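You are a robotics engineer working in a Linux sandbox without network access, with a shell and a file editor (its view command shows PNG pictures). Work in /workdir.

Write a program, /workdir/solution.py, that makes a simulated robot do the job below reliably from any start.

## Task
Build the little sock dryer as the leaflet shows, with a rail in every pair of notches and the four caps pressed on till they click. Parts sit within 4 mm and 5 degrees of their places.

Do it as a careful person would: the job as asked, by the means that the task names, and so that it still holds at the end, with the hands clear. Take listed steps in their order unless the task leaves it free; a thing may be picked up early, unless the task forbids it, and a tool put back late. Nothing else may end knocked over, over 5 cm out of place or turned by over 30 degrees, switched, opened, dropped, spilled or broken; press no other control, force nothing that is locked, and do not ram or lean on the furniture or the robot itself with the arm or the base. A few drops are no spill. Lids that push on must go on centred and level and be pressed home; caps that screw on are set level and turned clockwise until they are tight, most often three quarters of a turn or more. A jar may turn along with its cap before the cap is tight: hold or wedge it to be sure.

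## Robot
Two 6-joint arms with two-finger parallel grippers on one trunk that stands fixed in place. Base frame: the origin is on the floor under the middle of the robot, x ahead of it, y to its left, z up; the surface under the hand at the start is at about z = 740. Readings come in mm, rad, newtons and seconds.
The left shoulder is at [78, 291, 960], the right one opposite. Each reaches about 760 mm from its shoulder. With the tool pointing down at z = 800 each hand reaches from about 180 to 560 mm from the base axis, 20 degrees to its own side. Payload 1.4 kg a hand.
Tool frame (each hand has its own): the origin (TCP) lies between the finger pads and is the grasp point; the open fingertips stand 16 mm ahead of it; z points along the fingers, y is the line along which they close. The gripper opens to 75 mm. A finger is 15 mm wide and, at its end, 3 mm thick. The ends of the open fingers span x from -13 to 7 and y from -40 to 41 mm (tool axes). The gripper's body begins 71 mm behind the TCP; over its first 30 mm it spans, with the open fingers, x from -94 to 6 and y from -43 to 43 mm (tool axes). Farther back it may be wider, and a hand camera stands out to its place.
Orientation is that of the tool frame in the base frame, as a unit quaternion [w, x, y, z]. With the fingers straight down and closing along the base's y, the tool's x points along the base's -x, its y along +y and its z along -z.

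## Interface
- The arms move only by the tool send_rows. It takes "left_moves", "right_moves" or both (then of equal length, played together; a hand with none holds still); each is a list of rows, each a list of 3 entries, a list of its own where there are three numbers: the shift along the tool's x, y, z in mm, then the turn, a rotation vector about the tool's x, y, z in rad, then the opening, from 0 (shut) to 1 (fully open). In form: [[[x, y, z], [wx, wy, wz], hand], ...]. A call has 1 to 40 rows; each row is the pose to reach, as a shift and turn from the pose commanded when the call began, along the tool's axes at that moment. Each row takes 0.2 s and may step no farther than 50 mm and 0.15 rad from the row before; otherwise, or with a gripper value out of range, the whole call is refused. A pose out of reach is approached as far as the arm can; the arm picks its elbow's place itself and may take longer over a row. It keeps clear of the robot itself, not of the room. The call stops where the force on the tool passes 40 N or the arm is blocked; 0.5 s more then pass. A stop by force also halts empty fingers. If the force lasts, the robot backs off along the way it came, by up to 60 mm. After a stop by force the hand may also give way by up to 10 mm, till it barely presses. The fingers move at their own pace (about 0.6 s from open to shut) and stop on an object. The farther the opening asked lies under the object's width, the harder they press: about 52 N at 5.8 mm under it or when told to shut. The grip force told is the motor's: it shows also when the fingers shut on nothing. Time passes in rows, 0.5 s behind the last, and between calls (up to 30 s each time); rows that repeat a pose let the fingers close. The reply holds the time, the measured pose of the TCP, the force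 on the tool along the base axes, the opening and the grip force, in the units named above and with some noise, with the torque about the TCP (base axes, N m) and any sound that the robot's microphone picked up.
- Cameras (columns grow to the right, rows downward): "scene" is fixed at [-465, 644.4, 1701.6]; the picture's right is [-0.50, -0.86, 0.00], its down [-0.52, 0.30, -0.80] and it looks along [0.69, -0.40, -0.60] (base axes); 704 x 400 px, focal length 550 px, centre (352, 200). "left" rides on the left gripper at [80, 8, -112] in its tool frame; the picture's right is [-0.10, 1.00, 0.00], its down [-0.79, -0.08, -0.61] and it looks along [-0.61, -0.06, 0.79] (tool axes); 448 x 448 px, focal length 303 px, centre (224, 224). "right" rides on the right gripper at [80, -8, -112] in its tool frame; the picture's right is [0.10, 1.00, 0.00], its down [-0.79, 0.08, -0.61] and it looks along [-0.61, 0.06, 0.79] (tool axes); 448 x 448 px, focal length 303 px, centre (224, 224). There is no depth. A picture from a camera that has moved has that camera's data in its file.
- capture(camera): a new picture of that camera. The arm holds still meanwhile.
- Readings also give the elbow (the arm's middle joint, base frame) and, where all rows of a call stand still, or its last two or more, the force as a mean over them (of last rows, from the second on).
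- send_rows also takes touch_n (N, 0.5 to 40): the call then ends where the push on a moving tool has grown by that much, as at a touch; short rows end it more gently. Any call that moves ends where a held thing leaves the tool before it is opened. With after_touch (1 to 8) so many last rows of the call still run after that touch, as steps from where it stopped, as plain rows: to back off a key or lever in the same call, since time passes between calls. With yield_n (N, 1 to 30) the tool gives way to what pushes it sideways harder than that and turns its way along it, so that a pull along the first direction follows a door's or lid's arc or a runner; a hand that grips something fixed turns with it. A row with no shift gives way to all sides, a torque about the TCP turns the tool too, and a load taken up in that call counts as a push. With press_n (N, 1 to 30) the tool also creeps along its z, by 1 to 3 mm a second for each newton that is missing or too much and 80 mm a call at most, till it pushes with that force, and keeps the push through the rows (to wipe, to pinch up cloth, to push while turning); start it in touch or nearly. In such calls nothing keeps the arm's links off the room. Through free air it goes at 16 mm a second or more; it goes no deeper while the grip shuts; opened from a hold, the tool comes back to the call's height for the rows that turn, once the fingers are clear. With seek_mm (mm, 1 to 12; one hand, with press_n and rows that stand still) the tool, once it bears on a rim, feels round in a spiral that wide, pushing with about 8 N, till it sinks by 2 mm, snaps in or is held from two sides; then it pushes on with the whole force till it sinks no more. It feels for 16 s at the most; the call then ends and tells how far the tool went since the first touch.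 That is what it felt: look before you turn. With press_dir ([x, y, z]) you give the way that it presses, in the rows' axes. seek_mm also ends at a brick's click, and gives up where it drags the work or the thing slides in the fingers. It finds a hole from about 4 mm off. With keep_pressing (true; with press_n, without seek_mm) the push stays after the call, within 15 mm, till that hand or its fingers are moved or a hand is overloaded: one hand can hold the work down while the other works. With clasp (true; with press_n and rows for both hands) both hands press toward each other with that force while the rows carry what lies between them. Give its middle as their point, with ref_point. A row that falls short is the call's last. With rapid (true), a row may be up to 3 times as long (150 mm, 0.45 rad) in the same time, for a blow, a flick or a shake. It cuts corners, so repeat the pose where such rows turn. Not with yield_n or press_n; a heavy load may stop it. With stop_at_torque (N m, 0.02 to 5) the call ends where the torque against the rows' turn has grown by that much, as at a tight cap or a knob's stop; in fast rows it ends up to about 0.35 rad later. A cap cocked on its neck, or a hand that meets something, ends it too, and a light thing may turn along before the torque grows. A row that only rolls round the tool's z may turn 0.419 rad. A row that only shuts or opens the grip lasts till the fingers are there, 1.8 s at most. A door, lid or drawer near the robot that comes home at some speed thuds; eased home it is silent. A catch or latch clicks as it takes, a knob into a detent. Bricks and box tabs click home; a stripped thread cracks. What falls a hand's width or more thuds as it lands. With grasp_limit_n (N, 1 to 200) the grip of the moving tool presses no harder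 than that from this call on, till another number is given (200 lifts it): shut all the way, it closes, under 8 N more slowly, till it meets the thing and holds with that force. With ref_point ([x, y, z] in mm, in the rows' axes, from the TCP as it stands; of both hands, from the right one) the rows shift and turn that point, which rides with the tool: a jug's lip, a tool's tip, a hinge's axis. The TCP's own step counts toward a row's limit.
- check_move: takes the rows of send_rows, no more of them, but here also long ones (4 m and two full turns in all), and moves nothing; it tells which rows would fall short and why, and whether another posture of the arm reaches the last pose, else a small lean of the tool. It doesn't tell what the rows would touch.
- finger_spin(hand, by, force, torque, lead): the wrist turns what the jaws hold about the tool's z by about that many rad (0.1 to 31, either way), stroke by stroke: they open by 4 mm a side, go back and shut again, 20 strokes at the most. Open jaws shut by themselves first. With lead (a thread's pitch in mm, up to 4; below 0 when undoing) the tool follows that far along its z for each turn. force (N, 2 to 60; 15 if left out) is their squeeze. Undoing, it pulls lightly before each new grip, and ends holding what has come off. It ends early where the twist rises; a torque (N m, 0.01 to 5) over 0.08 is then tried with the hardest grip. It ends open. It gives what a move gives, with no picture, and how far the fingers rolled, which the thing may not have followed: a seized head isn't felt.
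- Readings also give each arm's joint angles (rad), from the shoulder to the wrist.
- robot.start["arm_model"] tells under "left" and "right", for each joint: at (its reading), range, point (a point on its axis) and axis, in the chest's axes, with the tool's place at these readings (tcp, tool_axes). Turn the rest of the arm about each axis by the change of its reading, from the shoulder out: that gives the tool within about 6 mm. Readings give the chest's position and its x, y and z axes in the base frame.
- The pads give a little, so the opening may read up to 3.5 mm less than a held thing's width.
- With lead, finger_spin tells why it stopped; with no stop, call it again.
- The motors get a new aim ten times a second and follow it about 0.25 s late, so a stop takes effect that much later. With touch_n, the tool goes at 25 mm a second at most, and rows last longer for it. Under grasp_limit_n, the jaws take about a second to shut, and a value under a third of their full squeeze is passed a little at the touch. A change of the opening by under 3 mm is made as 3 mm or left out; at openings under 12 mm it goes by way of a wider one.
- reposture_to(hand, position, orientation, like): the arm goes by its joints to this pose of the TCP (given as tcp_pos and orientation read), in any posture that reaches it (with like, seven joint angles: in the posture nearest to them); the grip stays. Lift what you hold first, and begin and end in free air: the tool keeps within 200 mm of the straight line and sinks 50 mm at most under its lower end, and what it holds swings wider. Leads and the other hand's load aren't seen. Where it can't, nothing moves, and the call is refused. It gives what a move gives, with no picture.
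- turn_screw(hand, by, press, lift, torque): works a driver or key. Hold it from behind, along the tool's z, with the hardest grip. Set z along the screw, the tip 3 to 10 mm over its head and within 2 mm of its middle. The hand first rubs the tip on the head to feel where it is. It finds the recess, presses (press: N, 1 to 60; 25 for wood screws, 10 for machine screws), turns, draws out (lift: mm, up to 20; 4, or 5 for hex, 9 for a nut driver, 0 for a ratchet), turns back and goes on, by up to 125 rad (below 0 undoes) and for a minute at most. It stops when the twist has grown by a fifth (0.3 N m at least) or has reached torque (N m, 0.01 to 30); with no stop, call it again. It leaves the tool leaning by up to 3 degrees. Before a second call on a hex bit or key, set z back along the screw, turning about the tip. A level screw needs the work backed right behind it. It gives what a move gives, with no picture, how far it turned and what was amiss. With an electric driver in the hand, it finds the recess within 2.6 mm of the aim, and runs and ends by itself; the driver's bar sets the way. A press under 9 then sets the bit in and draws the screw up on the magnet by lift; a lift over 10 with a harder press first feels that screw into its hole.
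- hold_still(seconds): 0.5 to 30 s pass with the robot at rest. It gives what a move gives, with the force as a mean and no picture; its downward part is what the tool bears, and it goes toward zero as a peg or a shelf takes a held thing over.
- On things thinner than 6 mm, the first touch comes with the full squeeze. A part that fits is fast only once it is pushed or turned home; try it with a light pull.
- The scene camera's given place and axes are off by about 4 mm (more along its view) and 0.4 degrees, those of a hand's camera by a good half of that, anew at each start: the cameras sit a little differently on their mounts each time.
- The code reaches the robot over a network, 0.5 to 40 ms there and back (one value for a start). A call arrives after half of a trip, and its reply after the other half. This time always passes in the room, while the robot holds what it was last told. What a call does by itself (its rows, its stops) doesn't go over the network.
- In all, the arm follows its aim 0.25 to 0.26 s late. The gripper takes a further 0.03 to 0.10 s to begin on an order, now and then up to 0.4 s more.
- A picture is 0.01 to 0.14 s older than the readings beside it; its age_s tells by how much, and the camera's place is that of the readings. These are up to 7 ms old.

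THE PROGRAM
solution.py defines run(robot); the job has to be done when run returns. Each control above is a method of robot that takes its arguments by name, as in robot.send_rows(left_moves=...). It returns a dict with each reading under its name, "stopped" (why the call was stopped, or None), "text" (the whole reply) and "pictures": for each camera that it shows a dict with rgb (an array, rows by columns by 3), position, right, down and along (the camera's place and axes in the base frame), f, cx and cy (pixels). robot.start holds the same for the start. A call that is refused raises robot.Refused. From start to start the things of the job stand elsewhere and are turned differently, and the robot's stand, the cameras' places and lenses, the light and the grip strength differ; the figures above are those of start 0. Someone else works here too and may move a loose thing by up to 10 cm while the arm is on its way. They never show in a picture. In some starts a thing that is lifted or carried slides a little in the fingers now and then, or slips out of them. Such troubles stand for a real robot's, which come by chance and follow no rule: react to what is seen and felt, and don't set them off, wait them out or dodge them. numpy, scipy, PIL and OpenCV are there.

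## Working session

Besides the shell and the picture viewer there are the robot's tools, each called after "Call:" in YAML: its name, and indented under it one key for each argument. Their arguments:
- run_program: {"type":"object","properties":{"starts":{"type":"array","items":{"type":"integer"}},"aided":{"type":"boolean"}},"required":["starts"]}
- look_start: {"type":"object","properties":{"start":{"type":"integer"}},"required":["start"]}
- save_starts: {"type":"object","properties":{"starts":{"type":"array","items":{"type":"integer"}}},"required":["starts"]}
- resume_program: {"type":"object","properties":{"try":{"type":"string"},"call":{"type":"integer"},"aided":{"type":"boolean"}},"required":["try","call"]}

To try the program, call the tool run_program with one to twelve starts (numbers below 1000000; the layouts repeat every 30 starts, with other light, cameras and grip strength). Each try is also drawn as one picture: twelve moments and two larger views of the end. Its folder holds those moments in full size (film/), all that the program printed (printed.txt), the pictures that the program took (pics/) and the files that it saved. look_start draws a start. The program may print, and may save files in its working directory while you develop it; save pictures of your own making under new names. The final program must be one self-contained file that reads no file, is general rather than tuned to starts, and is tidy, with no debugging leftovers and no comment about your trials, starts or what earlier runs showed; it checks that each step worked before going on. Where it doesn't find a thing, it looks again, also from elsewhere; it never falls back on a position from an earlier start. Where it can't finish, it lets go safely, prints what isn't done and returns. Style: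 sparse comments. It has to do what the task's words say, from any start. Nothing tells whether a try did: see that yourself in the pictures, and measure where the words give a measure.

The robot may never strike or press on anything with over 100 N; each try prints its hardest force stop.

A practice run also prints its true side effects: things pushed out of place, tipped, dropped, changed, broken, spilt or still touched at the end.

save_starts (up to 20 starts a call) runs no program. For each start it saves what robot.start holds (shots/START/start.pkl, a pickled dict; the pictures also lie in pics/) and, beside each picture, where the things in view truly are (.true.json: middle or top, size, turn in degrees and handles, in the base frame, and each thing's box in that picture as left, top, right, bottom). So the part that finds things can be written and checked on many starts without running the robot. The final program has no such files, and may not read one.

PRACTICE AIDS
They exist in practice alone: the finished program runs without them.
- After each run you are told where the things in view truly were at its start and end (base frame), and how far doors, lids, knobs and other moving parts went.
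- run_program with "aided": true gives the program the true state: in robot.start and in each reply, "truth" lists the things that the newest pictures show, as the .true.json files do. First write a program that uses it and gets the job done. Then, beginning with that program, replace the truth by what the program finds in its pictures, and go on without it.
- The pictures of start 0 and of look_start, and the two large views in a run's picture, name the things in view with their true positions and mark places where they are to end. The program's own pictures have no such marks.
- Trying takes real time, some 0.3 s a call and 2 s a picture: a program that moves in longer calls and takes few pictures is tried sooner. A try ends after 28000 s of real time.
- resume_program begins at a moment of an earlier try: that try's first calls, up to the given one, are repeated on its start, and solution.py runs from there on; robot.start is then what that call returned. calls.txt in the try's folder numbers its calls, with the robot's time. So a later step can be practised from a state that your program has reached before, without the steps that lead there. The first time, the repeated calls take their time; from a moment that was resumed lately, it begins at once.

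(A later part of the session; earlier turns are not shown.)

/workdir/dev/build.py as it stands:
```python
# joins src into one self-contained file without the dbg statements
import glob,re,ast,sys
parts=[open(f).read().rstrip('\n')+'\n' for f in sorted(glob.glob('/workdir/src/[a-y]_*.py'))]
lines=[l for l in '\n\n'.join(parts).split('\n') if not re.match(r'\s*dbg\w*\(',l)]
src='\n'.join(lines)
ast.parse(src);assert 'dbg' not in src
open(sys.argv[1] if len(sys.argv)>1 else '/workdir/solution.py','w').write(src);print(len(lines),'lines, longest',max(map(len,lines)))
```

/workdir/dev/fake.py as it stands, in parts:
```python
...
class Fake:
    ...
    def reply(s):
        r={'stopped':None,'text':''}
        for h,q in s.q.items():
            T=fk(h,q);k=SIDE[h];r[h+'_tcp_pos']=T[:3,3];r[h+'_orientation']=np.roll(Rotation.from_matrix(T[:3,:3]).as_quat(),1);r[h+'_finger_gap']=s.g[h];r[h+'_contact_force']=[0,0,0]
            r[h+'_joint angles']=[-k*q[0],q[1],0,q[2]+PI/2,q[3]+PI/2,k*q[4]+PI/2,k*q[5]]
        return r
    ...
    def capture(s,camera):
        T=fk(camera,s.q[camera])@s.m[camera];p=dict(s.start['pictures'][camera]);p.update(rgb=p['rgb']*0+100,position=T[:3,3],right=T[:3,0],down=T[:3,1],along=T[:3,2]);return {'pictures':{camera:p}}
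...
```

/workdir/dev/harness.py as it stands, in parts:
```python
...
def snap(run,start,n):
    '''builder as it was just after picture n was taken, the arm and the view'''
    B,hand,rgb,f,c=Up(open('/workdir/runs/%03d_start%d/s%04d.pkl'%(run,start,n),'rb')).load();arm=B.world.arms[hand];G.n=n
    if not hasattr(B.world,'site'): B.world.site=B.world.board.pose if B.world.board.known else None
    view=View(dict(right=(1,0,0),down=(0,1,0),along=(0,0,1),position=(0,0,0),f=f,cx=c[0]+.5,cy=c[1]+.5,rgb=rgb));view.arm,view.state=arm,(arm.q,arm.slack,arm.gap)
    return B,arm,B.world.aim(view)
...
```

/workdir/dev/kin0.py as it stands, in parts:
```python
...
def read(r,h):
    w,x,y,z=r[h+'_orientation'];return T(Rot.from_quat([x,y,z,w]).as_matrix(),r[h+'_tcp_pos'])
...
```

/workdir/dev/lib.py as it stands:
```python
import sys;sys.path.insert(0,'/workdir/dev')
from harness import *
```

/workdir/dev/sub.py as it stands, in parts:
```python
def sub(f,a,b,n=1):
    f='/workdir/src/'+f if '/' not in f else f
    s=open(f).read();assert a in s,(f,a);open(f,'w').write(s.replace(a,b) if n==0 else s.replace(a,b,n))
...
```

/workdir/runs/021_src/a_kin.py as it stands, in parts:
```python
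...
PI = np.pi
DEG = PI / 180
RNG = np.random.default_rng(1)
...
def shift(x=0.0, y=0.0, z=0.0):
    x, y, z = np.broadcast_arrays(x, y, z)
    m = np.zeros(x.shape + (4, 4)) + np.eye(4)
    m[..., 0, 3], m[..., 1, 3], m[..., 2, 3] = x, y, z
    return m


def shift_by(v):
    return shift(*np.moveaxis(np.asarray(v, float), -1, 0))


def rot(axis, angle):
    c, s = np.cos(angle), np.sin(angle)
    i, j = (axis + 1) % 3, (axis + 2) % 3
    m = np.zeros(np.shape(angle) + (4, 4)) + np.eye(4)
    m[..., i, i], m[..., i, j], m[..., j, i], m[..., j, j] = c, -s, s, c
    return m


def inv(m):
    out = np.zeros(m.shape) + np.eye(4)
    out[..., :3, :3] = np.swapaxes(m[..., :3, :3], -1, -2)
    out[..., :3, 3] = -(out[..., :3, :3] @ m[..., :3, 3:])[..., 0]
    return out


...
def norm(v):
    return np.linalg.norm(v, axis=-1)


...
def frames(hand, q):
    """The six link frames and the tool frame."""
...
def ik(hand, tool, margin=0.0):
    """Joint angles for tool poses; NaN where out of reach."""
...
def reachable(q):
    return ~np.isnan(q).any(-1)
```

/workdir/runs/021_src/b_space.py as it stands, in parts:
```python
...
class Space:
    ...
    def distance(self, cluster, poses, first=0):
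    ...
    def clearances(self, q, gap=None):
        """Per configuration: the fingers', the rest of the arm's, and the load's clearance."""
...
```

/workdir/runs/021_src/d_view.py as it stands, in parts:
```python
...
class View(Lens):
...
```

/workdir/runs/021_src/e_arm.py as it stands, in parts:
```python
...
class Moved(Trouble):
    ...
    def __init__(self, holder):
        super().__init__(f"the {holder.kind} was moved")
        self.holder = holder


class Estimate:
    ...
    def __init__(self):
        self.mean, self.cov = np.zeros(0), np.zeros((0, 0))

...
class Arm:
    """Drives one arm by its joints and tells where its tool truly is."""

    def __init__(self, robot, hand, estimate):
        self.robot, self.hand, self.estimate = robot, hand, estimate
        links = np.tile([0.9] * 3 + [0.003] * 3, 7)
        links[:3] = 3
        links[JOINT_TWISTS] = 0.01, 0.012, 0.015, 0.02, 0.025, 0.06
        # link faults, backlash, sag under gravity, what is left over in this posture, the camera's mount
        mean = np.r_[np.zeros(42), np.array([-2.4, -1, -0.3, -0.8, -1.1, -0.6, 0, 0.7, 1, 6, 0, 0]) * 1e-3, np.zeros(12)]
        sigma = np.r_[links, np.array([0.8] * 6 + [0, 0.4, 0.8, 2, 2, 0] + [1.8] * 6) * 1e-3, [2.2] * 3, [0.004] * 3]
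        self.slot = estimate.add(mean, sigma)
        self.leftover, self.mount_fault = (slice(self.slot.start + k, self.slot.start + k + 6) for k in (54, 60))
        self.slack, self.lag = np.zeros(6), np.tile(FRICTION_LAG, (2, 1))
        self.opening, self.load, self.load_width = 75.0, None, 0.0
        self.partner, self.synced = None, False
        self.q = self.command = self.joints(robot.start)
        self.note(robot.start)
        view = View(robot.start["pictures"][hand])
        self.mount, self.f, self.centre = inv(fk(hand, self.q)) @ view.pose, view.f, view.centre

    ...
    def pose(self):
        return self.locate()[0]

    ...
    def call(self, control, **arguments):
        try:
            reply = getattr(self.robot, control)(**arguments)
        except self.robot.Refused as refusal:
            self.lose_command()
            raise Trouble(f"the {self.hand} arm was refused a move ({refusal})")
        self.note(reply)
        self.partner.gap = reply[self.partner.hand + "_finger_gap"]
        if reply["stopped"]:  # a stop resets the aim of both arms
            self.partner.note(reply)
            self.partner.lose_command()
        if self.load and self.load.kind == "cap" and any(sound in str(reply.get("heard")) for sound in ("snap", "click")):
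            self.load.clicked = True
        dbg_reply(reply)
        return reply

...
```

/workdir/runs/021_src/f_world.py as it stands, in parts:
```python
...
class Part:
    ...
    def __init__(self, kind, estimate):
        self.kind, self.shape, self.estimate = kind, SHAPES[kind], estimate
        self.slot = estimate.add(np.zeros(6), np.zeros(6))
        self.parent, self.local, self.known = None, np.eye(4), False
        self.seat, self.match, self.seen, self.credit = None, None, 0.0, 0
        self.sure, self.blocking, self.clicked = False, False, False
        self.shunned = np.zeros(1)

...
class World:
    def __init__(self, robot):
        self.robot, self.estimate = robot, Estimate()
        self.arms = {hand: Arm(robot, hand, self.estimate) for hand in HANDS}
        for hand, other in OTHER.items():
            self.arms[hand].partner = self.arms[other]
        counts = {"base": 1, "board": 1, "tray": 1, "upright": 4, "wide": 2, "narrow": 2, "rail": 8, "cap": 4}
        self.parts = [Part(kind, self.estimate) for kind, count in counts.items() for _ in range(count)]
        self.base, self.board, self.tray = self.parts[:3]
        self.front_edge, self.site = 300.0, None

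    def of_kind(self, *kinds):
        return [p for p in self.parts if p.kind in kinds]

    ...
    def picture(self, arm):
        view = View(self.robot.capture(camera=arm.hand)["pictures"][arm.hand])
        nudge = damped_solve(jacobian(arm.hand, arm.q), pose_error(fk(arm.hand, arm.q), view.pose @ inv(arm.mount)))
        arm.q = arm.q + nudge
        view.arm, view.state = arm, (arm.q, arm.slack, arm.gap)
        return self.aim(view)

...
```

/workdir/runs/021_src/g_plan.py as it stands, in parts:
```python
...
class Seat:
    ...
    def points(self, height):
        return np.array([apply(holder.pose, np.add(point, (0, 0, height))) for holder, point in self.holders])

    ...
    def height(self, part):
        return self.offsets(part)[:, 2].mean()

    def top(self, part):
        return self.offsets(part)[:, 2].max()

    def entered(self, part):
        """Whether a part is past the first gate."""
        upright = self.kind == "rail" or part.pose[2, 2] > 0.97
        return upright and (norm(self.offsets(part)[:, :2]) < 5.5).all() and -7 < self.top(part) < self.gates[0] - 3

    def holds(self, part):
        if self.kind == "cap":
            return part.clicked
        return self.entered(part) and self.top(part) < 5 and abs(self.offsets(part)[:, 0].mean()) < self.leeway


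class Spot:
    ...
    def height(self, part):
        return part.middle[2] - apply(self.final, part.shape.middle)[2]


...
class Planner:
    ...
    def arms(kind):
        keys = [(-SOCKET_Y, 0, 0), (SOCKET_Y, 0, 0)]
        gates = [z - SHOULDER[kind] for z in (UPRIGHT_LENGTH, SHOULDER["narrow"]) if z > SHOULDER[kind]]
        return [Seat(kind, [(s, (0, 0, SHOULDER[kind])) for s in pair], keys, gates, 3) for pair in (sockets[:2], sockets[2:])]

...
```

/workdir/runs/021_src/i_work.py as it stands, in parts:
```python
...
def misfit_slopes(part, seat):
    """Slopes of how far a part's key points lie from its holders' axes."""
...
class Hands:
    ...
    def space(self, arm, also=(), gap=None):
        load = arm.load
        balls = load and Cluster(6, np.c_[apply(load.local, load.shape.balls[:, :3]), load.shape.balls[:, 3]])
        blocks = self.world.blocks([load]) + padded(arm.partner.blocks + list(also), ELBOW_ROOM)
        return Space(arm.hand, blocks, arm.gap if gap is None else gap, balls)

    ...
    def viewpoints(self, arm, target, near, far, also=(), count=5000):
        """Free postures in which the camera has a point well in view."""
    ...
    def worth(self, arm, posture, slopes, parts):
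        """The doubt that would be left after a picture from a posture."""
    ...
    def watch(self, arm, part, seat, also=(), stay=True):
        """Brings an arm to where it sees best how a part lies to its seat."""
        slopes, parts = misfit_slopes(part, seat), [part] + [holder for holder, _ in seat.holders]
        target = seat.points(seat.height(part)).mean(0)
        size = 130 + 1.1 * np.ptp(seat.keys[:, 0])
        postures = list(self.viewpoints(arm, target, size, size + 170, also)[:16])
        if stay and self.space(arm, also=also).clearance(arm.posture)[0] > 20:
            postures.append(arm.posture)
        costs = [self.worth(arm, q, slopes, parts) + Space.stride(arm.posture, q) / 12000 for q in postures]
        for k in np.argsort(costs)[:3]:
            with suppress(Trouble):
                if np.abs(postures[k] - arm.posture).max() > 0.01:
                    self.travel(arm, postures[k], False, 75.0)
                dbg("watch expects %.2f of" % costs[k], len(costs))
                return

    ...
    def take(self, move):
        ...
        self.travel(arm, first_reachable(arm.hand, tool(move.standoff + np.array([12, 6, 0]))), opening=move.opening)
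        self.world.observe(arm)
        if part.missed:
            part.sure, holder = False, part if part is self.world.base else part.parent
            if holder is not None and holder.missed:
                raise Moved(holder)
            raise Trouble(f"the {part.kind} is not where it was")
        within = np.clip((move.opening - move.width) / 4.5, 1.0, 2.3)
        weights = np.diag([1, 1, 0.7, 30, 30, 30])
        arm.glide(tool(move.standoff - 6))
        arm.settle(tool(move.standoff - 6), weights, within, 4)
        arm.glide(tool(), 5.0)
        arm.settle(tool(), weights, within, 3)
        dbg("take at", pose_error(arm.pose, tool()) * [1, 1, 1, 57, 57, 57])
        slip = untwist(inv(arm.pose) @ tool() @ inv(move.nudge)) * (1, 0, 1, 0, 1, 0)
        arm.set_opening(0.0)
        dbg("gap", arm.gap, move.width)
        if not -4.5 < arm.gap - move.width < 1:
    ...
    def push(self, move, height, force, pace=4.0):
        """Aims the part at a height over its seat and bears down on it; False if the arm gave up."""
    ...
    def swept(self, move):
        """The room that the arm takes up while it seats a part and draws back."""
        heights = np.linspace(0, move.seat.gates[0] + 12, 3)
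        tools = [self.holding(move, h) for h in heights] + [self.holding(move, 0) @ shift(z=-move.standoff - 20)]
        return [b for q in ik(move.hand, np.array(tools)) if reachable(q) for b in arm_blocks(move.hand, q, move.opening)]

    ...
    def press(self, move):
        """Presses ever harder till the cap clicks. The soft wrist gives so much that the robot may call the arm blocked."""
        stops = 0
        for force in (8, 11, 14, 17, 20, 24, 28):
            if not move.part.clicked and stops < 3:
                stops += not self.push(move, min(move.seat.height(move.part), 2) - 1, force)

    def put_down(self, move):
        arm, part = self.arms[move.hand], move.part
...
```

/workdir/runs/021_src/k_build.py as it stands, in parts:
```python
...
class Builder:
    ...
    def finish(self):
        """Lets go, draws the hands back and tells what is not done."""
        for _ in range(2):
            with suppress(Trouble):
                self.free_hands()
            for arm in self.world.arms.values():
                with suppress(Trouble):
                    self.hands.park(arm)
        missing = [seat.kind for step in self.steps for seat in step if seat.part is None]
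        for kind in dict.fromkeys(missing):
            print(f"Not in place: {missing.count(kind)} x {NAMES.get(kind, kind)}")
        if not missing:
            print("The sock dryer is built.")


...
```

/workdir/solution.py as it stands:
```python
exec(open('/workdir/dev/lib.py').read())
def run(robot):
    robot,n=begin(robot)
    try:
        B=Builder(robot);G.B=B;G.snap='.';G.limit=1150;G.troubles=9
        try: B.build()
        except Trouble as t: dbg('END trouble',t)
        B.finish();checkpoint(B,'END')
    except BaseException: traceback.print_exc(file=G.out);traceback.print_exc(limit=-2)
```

```bash
cd /workdir && cat dev/sub.py && python3 - <<'E'
exec(open('dev/sub.py').read())
sub('src/e_arm.py','''    def __init__(self, robot, hand, estimate):
        self.robot, self.hand, self.estimate = robot, hand, estimate
''','''    def __init__(self, robot, hand, estimate, listen):
        self.robot, self.hand, self.estimate, self.listen = robot, hand, estimate, listen
''')
sub('src/e_arm.py','''        if self.load and self.load.kind == "cap" and any(sound in str(reply.get("heard")) for sound in ("snap", "click")):
            self.load.clicked = True
''','''        self.listen(reply)
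''')
sub('src/f_world.py','Arm(robot, hand, self.estimate)','Arm(robot, hand, self.estimate, self.listen)')
sub('src/f_world.py','''        self.front_edge, self.site = 300.0, None
''','''        self.front_edge, self.site, self.at_hand = 300.0, None, None

    def listen(self, reply):
        """Credits a click to the cap that is being worked on."""
        if self.at_hand and self.at_hand.kind == "cap" and any(sound in str(reply.get("heard")) for sound in ("snap", "click")):
            self.at_hand.clicked = True
        return reply
''')
sub('src/f_world.py','View(self.robot.capture(camera=arm.hand)["pictures"][arm.hand])','View(self.listen(self.robot.capture(camera=arm.hand))["pictures"][arm.hand])')
sub('src/f_world.py','''        self.sure, self.blocking, self.clicked = False, False, False
''','''        self.sure, self.blocking, self.clicked, self.presses = False, False, False, 0
''')
sub('src/i_work.py','''        weights = np.diag([1, 1, 0.7, 30, 30, 30])
''','''        weights, self.world.at_hand = np.diag([1, 1, 0.7, 30, 30, 30]), part
''')
sub('src/i_work.py','''        postures = list(self.viewpoints(arm, target, size, size + 170, also)[:16])
''','''        postures = list(self.viewpoints(arm, target, size, size + 170, also)[:16])
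        if len(postures) < 4:
            postures += list(self.viewpoints(arm, target, size, size + 350, also, 25000)[:16])
''')
sub('src/i_work.py','''                stops += not self.push(move, min(move.seat.height(move.part), 2) - 1, force)
''','''                stops += not self.push(move, min(move.seat.height(move.part), 2) - 1, force)
        move.part.presses += 1
''')
sub('src/g_plan.py','''            return part.clicked
''','''            return part.clicked or (part.presses >= 5 and self.entered(part) and self.top(part) < 0.8)
''')
sub('src/k_build.py','''        if not missing:
            print("The sock dryer is built.")
''','''        silent = [cap for cap in self.world.of_kind("cap") if cap.seat and not cap.clicked]
        if silent:
            print(f"Pressed right down but not heard to click: {len(silent)} x cap")
        elif not missing:
            print("The sock dryer is built.")
''')
E
grep -n "Arm(" src/*.py dev/*.py | head; W=170 dev/lg 021 68 600 680 | head -90
```

```text
def sub(f,a,b,n=1):
    f='/workdir/src/'+f if '/' not in f else f
    s=open(f).read();assert a in s,(f,a);open(f,'w').write(s.replace(a,b) if n==0 else s.replace(a,b,n))
def cut(f,a,b,new):
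    """replace from a up to (not including) b"""
    f='/workdir/src/'+f if '/' not in f else f
    s=open(f).read();i=s.index(a);j=len(s) if b is None else s.index(b,i+1);open(f,'w').write(s[:i]+new+s[j:])
src/f_world.py:99:        self.arms = {hand: Arm(robot, hand, self.estimate, self.listen) for hand in HANDS}
dev/f1.py:4:    d=pickle.load(open(f'/workdir/shots/{s}/start.pkl','rb'));a=Arm(type('R',(),{'start':d}),h,Estimate());v=View(d['pictures'][h])
dev/f2.py:10:        a=Arm(type('R',(),{'start':d}),h,Estimate());v=View(d['pictures'][h]);v.pose=a.mount;V.append([v,np.eye(4)])
[600] watch expects 0.86 of 16
[601] see l bo0:0.88/500 up0:0.77/165 up2:0.93/117 wi1:0.87/270 na0:0.98/438 ra3:0.94/223 ra4:0.81/164 ra5:0.86/70 ra6:0.88/116 ca0:0.82/82 ca1:1.00/34
[601] doubt 0.81 misfit [-1.7 -0.3 19.2 0. 0. 0.2]
[608] settle 0.89 [ 0.1 0.7 14. -0. -0.7 0.3]
[609] push to 2.0 F 0 [-0.3 -0.6 3.2 -0. 0.3 -0.2] f [5.7 2.8 2.4]
[610] push to 1.0 F 8 [-0.4 -3.2 -0.9 -0. 0.3 -0.6] f [ 3.4 1.3 10.7]
[611] push to -1.9 F 11 [ 1.3 0.8 -1.3 0. 0.1 0. ] f [ 3.6 2.3 12.1]
[612] REPLY heard snap
[612] push to -2.3 F 14 [-0. -3.1 -3.4 -0. 0.1 -0.5] f [-3.3 -1.9 15.1]
[615] CHECKPOINT cap clock 1405 real 1942 cpu 280
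[615] MOVE right ca3 cost 9.4 w 17 tilt 24>70 at [ 7.2 7.2 12.1] to [319.3 119.2 989.2]
[615] travel left 2 clear 40
[616] travel right 5 clear 22
[618] see r ba0:1.00/48 bo0:0.44/96 ca3:0.97/116
[620] take at [ 1.3 1.8 0.4 0.3 -0.1 0.1]
[621] gap 15.8 16.8
[622] travel right 5 clear 23
[626] see r up0:0.53/47 up2:0.73/42 wi1:0.87/66 na0:0.99/301 na1:0.71/634 ca0:0.88/63 ca1:0.92/75 ca2:0.88/118 ca3:0.21/64
[626] see r up0:0.53/47 up2:0.73/42 wi1:0.87/66 na0:0.99/301 na1:0.71/634 ca0:0.88/63 ca1:0.92/75 ca2:0.88/118 ca3:0.02/62
[626] doubt 6.25 misfit [ 0.8 -0.7 27.5 -0. -0.2 -0.2]
[626] watch expects 6.25 of 1
[627] see l tr0:0.97/254 ra0:0.99/186 ra1:0.99/176 ra2:0.98/161
[627] doubt 6.25 misfit [ 0.8 -0.7 27.5 -0. -0.2 -0.2]
[628] see l tr0:0.97/254 ra0:0.99/186 ra1:0.99/176 ra2:0.98/161
[628] doubt 6.25 misfit [ 0.8 -0.7 27.5 -0. -0.2 -0.2]
[629] see l tr0:0.97/254 ra0:0.98/186 ra1:0.99/176 ra2:0.97/161
[629] doubt 6.25 misfit [ 0.8 -0.7 27.5 -0. -0.2 -0.2]
[630] see l tr0:0.97/254 ra0:0.98/186 ra1:0.97/176 ra2:0.96/161
[630] doubt 6.25 misfit [ 0.8 -0.7 27.5 -0. -0.2 -0.2]
[631] see l tr0:0.97/254 ra0:0.99/183 ra1:0.97/170 ra2:0.98/161
[631] doubt 6.25 misfit [ 0.8 -0.7 27.5 -0. -0.2 -0.2]
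[631] TROUBLE the cap cannot be seen over its place
[631] travel right 2 clear 23
[633] see r up0:0.46/46 up2:0.87/40 wi1:0.92/46 na0:0.99/288 na1:0.73/634 ca0:0.90/64 ca1:0.83/76 ca2:0.89/118 ca3:0.45/67
[633] doubt 8.11 misfit [ 2.1 -1.6 30.3 0. -0. 0. ]
[633] watch expects 8.11 of 1
[634] see l tr0:0.98/251 ra0:0.98/183 ra1:0.98/170 ra2:0.98/161
[634] doubt 8.11 misfit [ 2.1 -1.6 30.3 0. -0. 0. ]
[635] see l tr0:0.97/251 ra0:0.98/183 ra1:0.98/170 ra2:0.98/161
[635] doubt 8.11 misfit [ 2.1 -1.6 30.3 0. -0. 0. ]
[636] see l tr0:0.98/251 ra0:0.98/183 ra1:0.99/170 ra2:0.99/161
[636] doubt 8.11 misfit [ 2.1 -1.6 30.3 0. -0. 0. ]
[637] see l tr0:0.96/251 ra0:0.99/183 ra1:0.98/170 ra2:0.98/161
[637] doubt 8.11 misfit [ 2.1 -1.6 30.3 0. -0. 0. ]
[638] see l tr0:0.96/251 ra0:0.98/183 ra1:0.99/170 ra2:0.98/161
[638] doubt 8.11 misfit [ 2.1 -1.6 30.3 0. -0. 0. ]
[638] TROUBLE the cap cannot be seen over its place
[638] travel right 2 clear 25
[641] see r up0:0.40/47 up2:0.73/42 wi1:0.88/69 na0:0.99/305 na1:0.76/629 ra7:0.55/31 ca0:0.92/63 ca1:0.92/75 ca2:0.91/117 ca3:0.23/67
[641] see r up0:0.40/47 up2:0.73/42 wi1:0.88/69 na0:0.99/305 na1:0.76/629 ra7:0.55/31 ca0:0.92/63 ca1:0.92/75 ca2:0.91/117 ca3:0.72/80
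[641] doubt 3.41 misfit [ -9.8 -10.8 36.7 -0. 8.1 -8.1]
[641] watch expects 3.41 of 1
[642] see l tr0:0.96/251 ra0:0.98/183 ra1:0.97/170 ra2:0.97/161
[642] doubt 3.41 misfit [ -9.8 -10.8 36.7 -0. 8.1 -8.1]
[643] see l tr0:0.96/251 ra0:0.98/183 ra1:0.98/170 ra2:0.98/161
[643] doubt 3.41 misfit [ -9.8 -10.8 36.7 -0. 8.1 -8.1]
[644] see l tr0:0.97/251 ra0:0.98/183 ra1:0.99/170 ra2:0.98/161
[644] doubt 3.41 misfit [ -9.8 -10.8 36.7 -0. 8.1 -8.1]
[645] see l tr0:0.96/251 ra0:0.98/183 ra1:0.99/170 ra2:0.98/161
[645] doubt 3.41 misfit [ -9.8 -10.8 36.7 -0. 8.1 -8.1]
[646] see l tr0:0.97/251 ra0:0.98/180 ra1:0.98/170 ra2:0.97/161
[646] doubt 3.41 misfit [ -9.8 -10.8 36.7 -0. 8.1 -8.1]
[646] TROUBLE the cap cannot be seen over its place
[646] travel right 8 clear 24
[648] see r bo0:0.89/709 ca3:0.43/62
[651] put down -3.04
[655] travel right 2 clear 39
[657] see r ba0:0.90/202 bo0:0.91/821
[657] travel right 2 clear 40
[659] see r bo0:0.89/578
[659] travel right 2 clear 40
[661] see r ba0:0.94/106 bo0:0.90/982
[661] guess cap 0.00/0 [ 370.5 -286.2 759.9] [0.6 0.6 0.4] yaw 156
[661] guess cap 0.45/123 [ 398.7 -282.7 760. ] [0.5 0.7 0.6] yaw 171
[661] guess cap 0.77/134 [ 401.6 -282.6 757.3] [ 0.3 -0. 1. ] yaw 29
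[661] guess cap 0.51/138 [ 399.1 -283.2 758.4] [-0.9 -0.1 -0.5] yaw 26
[661] guess cap 0.64/118 [ 401.9 -282.7 755.7] [-0.3 0.1 -1. ] yaw 165
[661] cap ways [ 86.2 41.2 75.3 75.7 49.6 117.5 117.5 118.3 68.3 34.1 75.6 66.1 16.7]
[661] cap 0.99 0.32 -0.0
[661] see r ba0:0.89/202 bo0:0.90/821 ca3:0.96/91
[661] see r bo0:0.90/578 ca3:1.00/109
[661] see r ba0:0.97/106 bo0:0.91/982 ca3:1.00/85
[661] MOVE right ca3 cost 13.3 w 17 tilt 30>60 at [-9.2 2.5 18.4] to [319.2 118. 989.2]
[662] travel right 2 clear 33
[664] see r ba0:0.79/86 bo0:0.81/704 ca3:0.97/107
[667] take at [-0.1 -1.1 -0.8 0. 0.5 -0. ]
[668] gap 16.2 16.8
[669] travel right 4 clear 24
[673] see r ba0:0.83/80 tr0:0.67/412 up3:0.92/47 wi0:0.73/209 na1:0.69/357 ra0:0.89/281 ra1:0.92/297 ra2:0.97/313 ra6:0.91/52 ra7:0.95/186 ca2:0.90/111 ca3:0.72/78
[673] doubt 2.02 misfit [ 1.1 0.6 22.2 0. -0.1 0.1]
```

```bash
cd /workdir && cat > /tmp/t.py <<'E'
exec(open('/workdir/dev/lib.py').read())
B,arm,view=snap(21,68,626);W=B.world;H=B.hands;m=B.move
for a in W.arms.values(): a.listen=W.listen
also=H.swept(m);seat=m.seat;part=m.part
target=seat.points(seat.height(part)).mean(0);size=130
o=arm.partner
for far,c in ((170,5000),(170,25000),(350,25000),(350,60000)):
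    t=time.time();q=H.viewpoints(o,target,size,size+far,also,c);print(far,c,len(q),time.time()-t)
slopes,parts=misfit_slopes(part,seat),[part]+[h for h,_ in seat.holders]
print(np.array([H.worth(o,k,slopes,parts) for k in q[:16]]))
print(np.array([norm((fk(o.hand,k)@o.mount)[:3,3]-target) for k in q[:16]]))
E
python3 /tmp/t.py
```

```text
170 5000 0 0.5171241760253906
170 25000 0 2.4818332195281982
350 25000 0 1.007051706314087
350 60000 0 3.048642873764038
[]
[]
```

```bash
cd /workdir && cat >> /tmp/t.py <<'E'
print('tool',arm.pose[:3,3],arm.pose[:3,2],'q',arm.q*57.3,'partner q',o.q*57.3)
count=20000
rise = np.arcsin(RNG.uniform(0.05, 1, count))
aim = rot(2, RNG.uniform(-PI, PI, count)) @ rot(1, PI / 2 + rise) @ rot(2, RNG.uniform(-PI, PI, count))
cameras = shift_by(target) @ aim @ shift(z=-RNG.uniform(130, 480, count)) @ rot(0, -12 * DEG)
q = ik(o.hand, cameras @ inv(o.mount), 0.12);q=q[reachable(q)];print(len(q))
for al in ((),also):
    c=H.space(o,also=al,gap=75.).clearances(q);print(np.percentile(c.min(1),[50,90,99,100]),(c.min(1)>28).sum(),(c.min(1)>15).sum())
print(H.space(o,also=also,gap=75.).clearances(o.posture))
E
python3 /tmp/t.py; cat dev/top.py; sed -n 1,146p src/a_kin.py | grep -n -E "PARKED|ROOT|LOWEST|HIGHEST" 
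```

```text
170 5000 0 0.6915915012359619
170 25000 0 3.775867223739624
350 25000 0 1.9402220249176025
350 60000 0 4.267958879470825
[]
[]
tool [ 310.1  120.  1029.6] [ 0.9 -0.  -0.3] q [ 74.9  27.  -13.  -47.1 -63.2 -60.1] partner q [ 25.8 -25.8   4.6 -16.6  -0.6   1.3]
1074
[-49.5 -15.3   3.9  12.5] 0 0
[-55.2 -24.3  -3.5   2.2] 0 0
[[40. 40. 40.]]
def top(W,extra=(),title=''):
    im=np.full((560,400,3),255,np.uint8);f=lambda p:np.c_[(p[:,0]-0)*.5,280-p[:,1]*.5].astype(int)
    for pose,half,r,_ in ROBOT_BLOCKS+W.blocks(table=False):
        c=np.array([(a,b,d) for a in(-1,1) for b in(-1,1) for d in(-1,1)])*(half+r);P=apply(pose,c);z=P[:,2].max()
        cv2.polylines(im,[cv2.convexHull(f(P))],True,(0,0,0) if z<800 else (0,0,255) if z<950 else (255,0,0))
    cv2.line(im,(int(W.front_edge/2),0),(int(W.front_edge/2),560),(0,160,0))
    for p in W.of_kind('cap'):
        if p.known: cv2.putText(im,name(W,p)[2],tuple(f(p.middle[None])[0]+(4,4)),0,.5,(200,0,200))
    for e in extra: cv2.circle(im,tuple(f(np.array([e]))[0]),3,(0,160,0),-1)
    cv2.putText(im,title,(100,15),0,.5,(0,0,0));return im
94:ROOT = {hand: np.array([60.0, 300.0 * SIDE[hand], 960.0]) for hand in HANDS}
99:LOWEST = np.array([-2.5, -1.536, -1.536, -3.107, -1.536, -2.059])
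100:HIGHEST = np.array([2.5, 2.059, 1.2, -0.035, 1.536, 2.059])
101:PARKED = {hand: np.array([0.45 * SIDE[hand], -0.45, 0.1, -0.3, 0, 0]) for hand in HANDS}
106:    frame, out = shift(*ROOT[hand]), []
120:    w = wrist[..., :3, 3] - ROOT[hand]
133:    good = (np.abs(cos) < 1) & (bend > 4 * margin) & ((q > LOWEST + margin) & (q < HIGHEST - margin)).all(-1)
```

```bash
cd /workdir && cat >> /tmp/t.py <<'E'
S=H.space(o,gap=75.);f=frames(o.hand,q)
firsts = 0,0,0, 1, 0, 0, len(ROBOT_BLOCKS), len(ROBOT_BLOCKS)
D=np.array([S.distance(c,f[:,c.frame],k) for c,k in zip(S.clusters,firsts)]).T
k=np.argsort(-D.min(1))[:8]
print(np.c_[D[k],q[k]*57.3,(fk(o.hand,q[k])@o.mount)[:,:3,3]])
print(frames(arm.hand,arm.q)[:,:3,3])
print(np.percentile(q[:,0]*57.3,[0,10,50,90,100]))
E
python3 /tmp/t.py | tail -18
```

```text
[-55.2 -24.3  -3.5   2.2] 0 0
[[40. 40. 40.]]
[[  32.5   29.3   40.    40.    40.    40.    40.    40.    19.3  -12.5   34.2   -9.6  -66.5  109.7  326.8  290.6 1188.5]
 [  25.7   29.3   36.5   40.    40.    40.    40.    40.    16.4  -25.5   32.8  -21.2  -61.9  -42.9  174.3  327.9 1033. ]
 [  27.3   23.7   40.    40.    40.    40.    40.    40.    24.9  -19.    46.8  -18.8  -74.8   86.1  247.2  294.  1180.4]
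 [  23.7   20.6   40.    40.    40.    40.    40.    40.    23.9  -11.1   47.3  -19.6  -78.4   62.1  222.7  291.  1158.6]
 [  22.3   20.1   40.    40.    40.    40.    40.    40.    22.4  -16.4   52.1  -30.8  -79.5   85.4  241.   293.  1156.7]
 [  18.9   21.5   40.    38.5   40.    40.    40.    40.    24.7  -22.5   38.4  -15.   -69.4  -24.5  127.2  297.9 1048.6]
 [  18.9   22.6   19.8   40.    40.    40.    40.    40.     6.2  -23.6   24.5  -22.3  -51.   -34.   188.8  319.5 1067.1]
 [  20.8   17.8   40.    40.    40.    40.    40.    40.    18.5  -13.2   40.2  -19.1  -69.8   93.8  287.4  277.6 1182.2]]
[[  60.  -300.   960. ]
 [  65.2 -280.7  960. ]
 [  96.4 -165.  1195.2]
 [ 162.1   78.6 1194. ]
 [ 172.6  117.5 1131.9]
 [ 172.6  117.5 1131.9]
 [ 310.   122.9 1028.5]]
[-99.8 -74.2 -35.9   3.9  41.9]
```

```bash
cd /workdir && python3 dev/build.py /tmp/s.py && python3 -m pyflakes /tmp/s.py 2>&1 | head; cat dev/fake.py | head -40; timeout 300 python3 dev/fake.py 3 2>&1 | tail -5; cp -r src runs/022_src; df -h /workdir | tail -1; du -sh runs
```

```text
2560 lines, longest 148
python3.13: No module named pyflakes
# ideal stand-in robot with blank pictures, to catch plain errors before a real run
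exec(open('/workdir/dev/lib.py').read())
class Fake:
    class Refused(Exception): pass
    def __init__(s,n):
        s.start=pickle.load(open(f'/workdir/shots/{n}/start.pkl','rb'));W=World(s);s.q={h:a.q for h,a in W.arms.items()};s.c=dict(s.q);s.m={h:a.mount for h,a in W.arms.items()};s.g={h:75 for h in HANDS}
    def reply(s):
        r={'stopped':None,'text':''}
        for h,q in s.q.items():
            T=fk(h,q);k=SIDE[h];r[h+'_tcp_pos']=T[:3,3];r[h+'_orientation']=np.roll(Rotation.from_matrix(T[:3,:3]).as_quat(),1);r[h+'_finger_gap']=s.g[h];r[h+'_contact_force']=[0,0,0]
            r[h+'_joint angles']=[-k*q[0],q[1],0,q[2]+PI/2,q[3]+PI/2,k*q[4]+PI/2,k*q[5]]
        return r
    def reposture_to(s,hand,like=0,**k): s.c[hand]=s.q[hand];return s.reply()
    def send_rows(s,**k):
        for h in HANDS:
            T=fk(h,s.c[h])
            for r in k.get(h+'_moves',[]):
                s.c[h]=ik(h,T@twist(np.r_[r[0],r[1]]));s.q[h]=np.clip(s.q[h],s.c[h]-FRICTION_LAG,s.c[h]+FRICTION_LAG);s.g[h]=max(r[2]*75,11)
        return s.reply()
    def capture(s,camera):
        T=fk(camera,s.q[camera])@s.m[camera];p=dict(s.start['pictures'][camera]);p.update(rgb=p['rgb']*0+100,position=T[:3,3],right=T[:3,0],down=T[:3,1],along=T[:3,2]);return {'pictures':{camera:p}}
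n=int(sys.argv[1]);os.makedirs(f'/tmp/start{n}',exist_ok=True);os.chdir(f'/tmp/start{n}');exec(open('/workdir/solution.py').read());run(Fake(n))
Not in place: 4 x upright
Not in place: 2 x wide arm
Not in place: 8 x rail
Not in place: 2 x narrow arm
Not in place: 4 x cap
/dev/vda        252G   18G   64G  22% /
16G	runs
```

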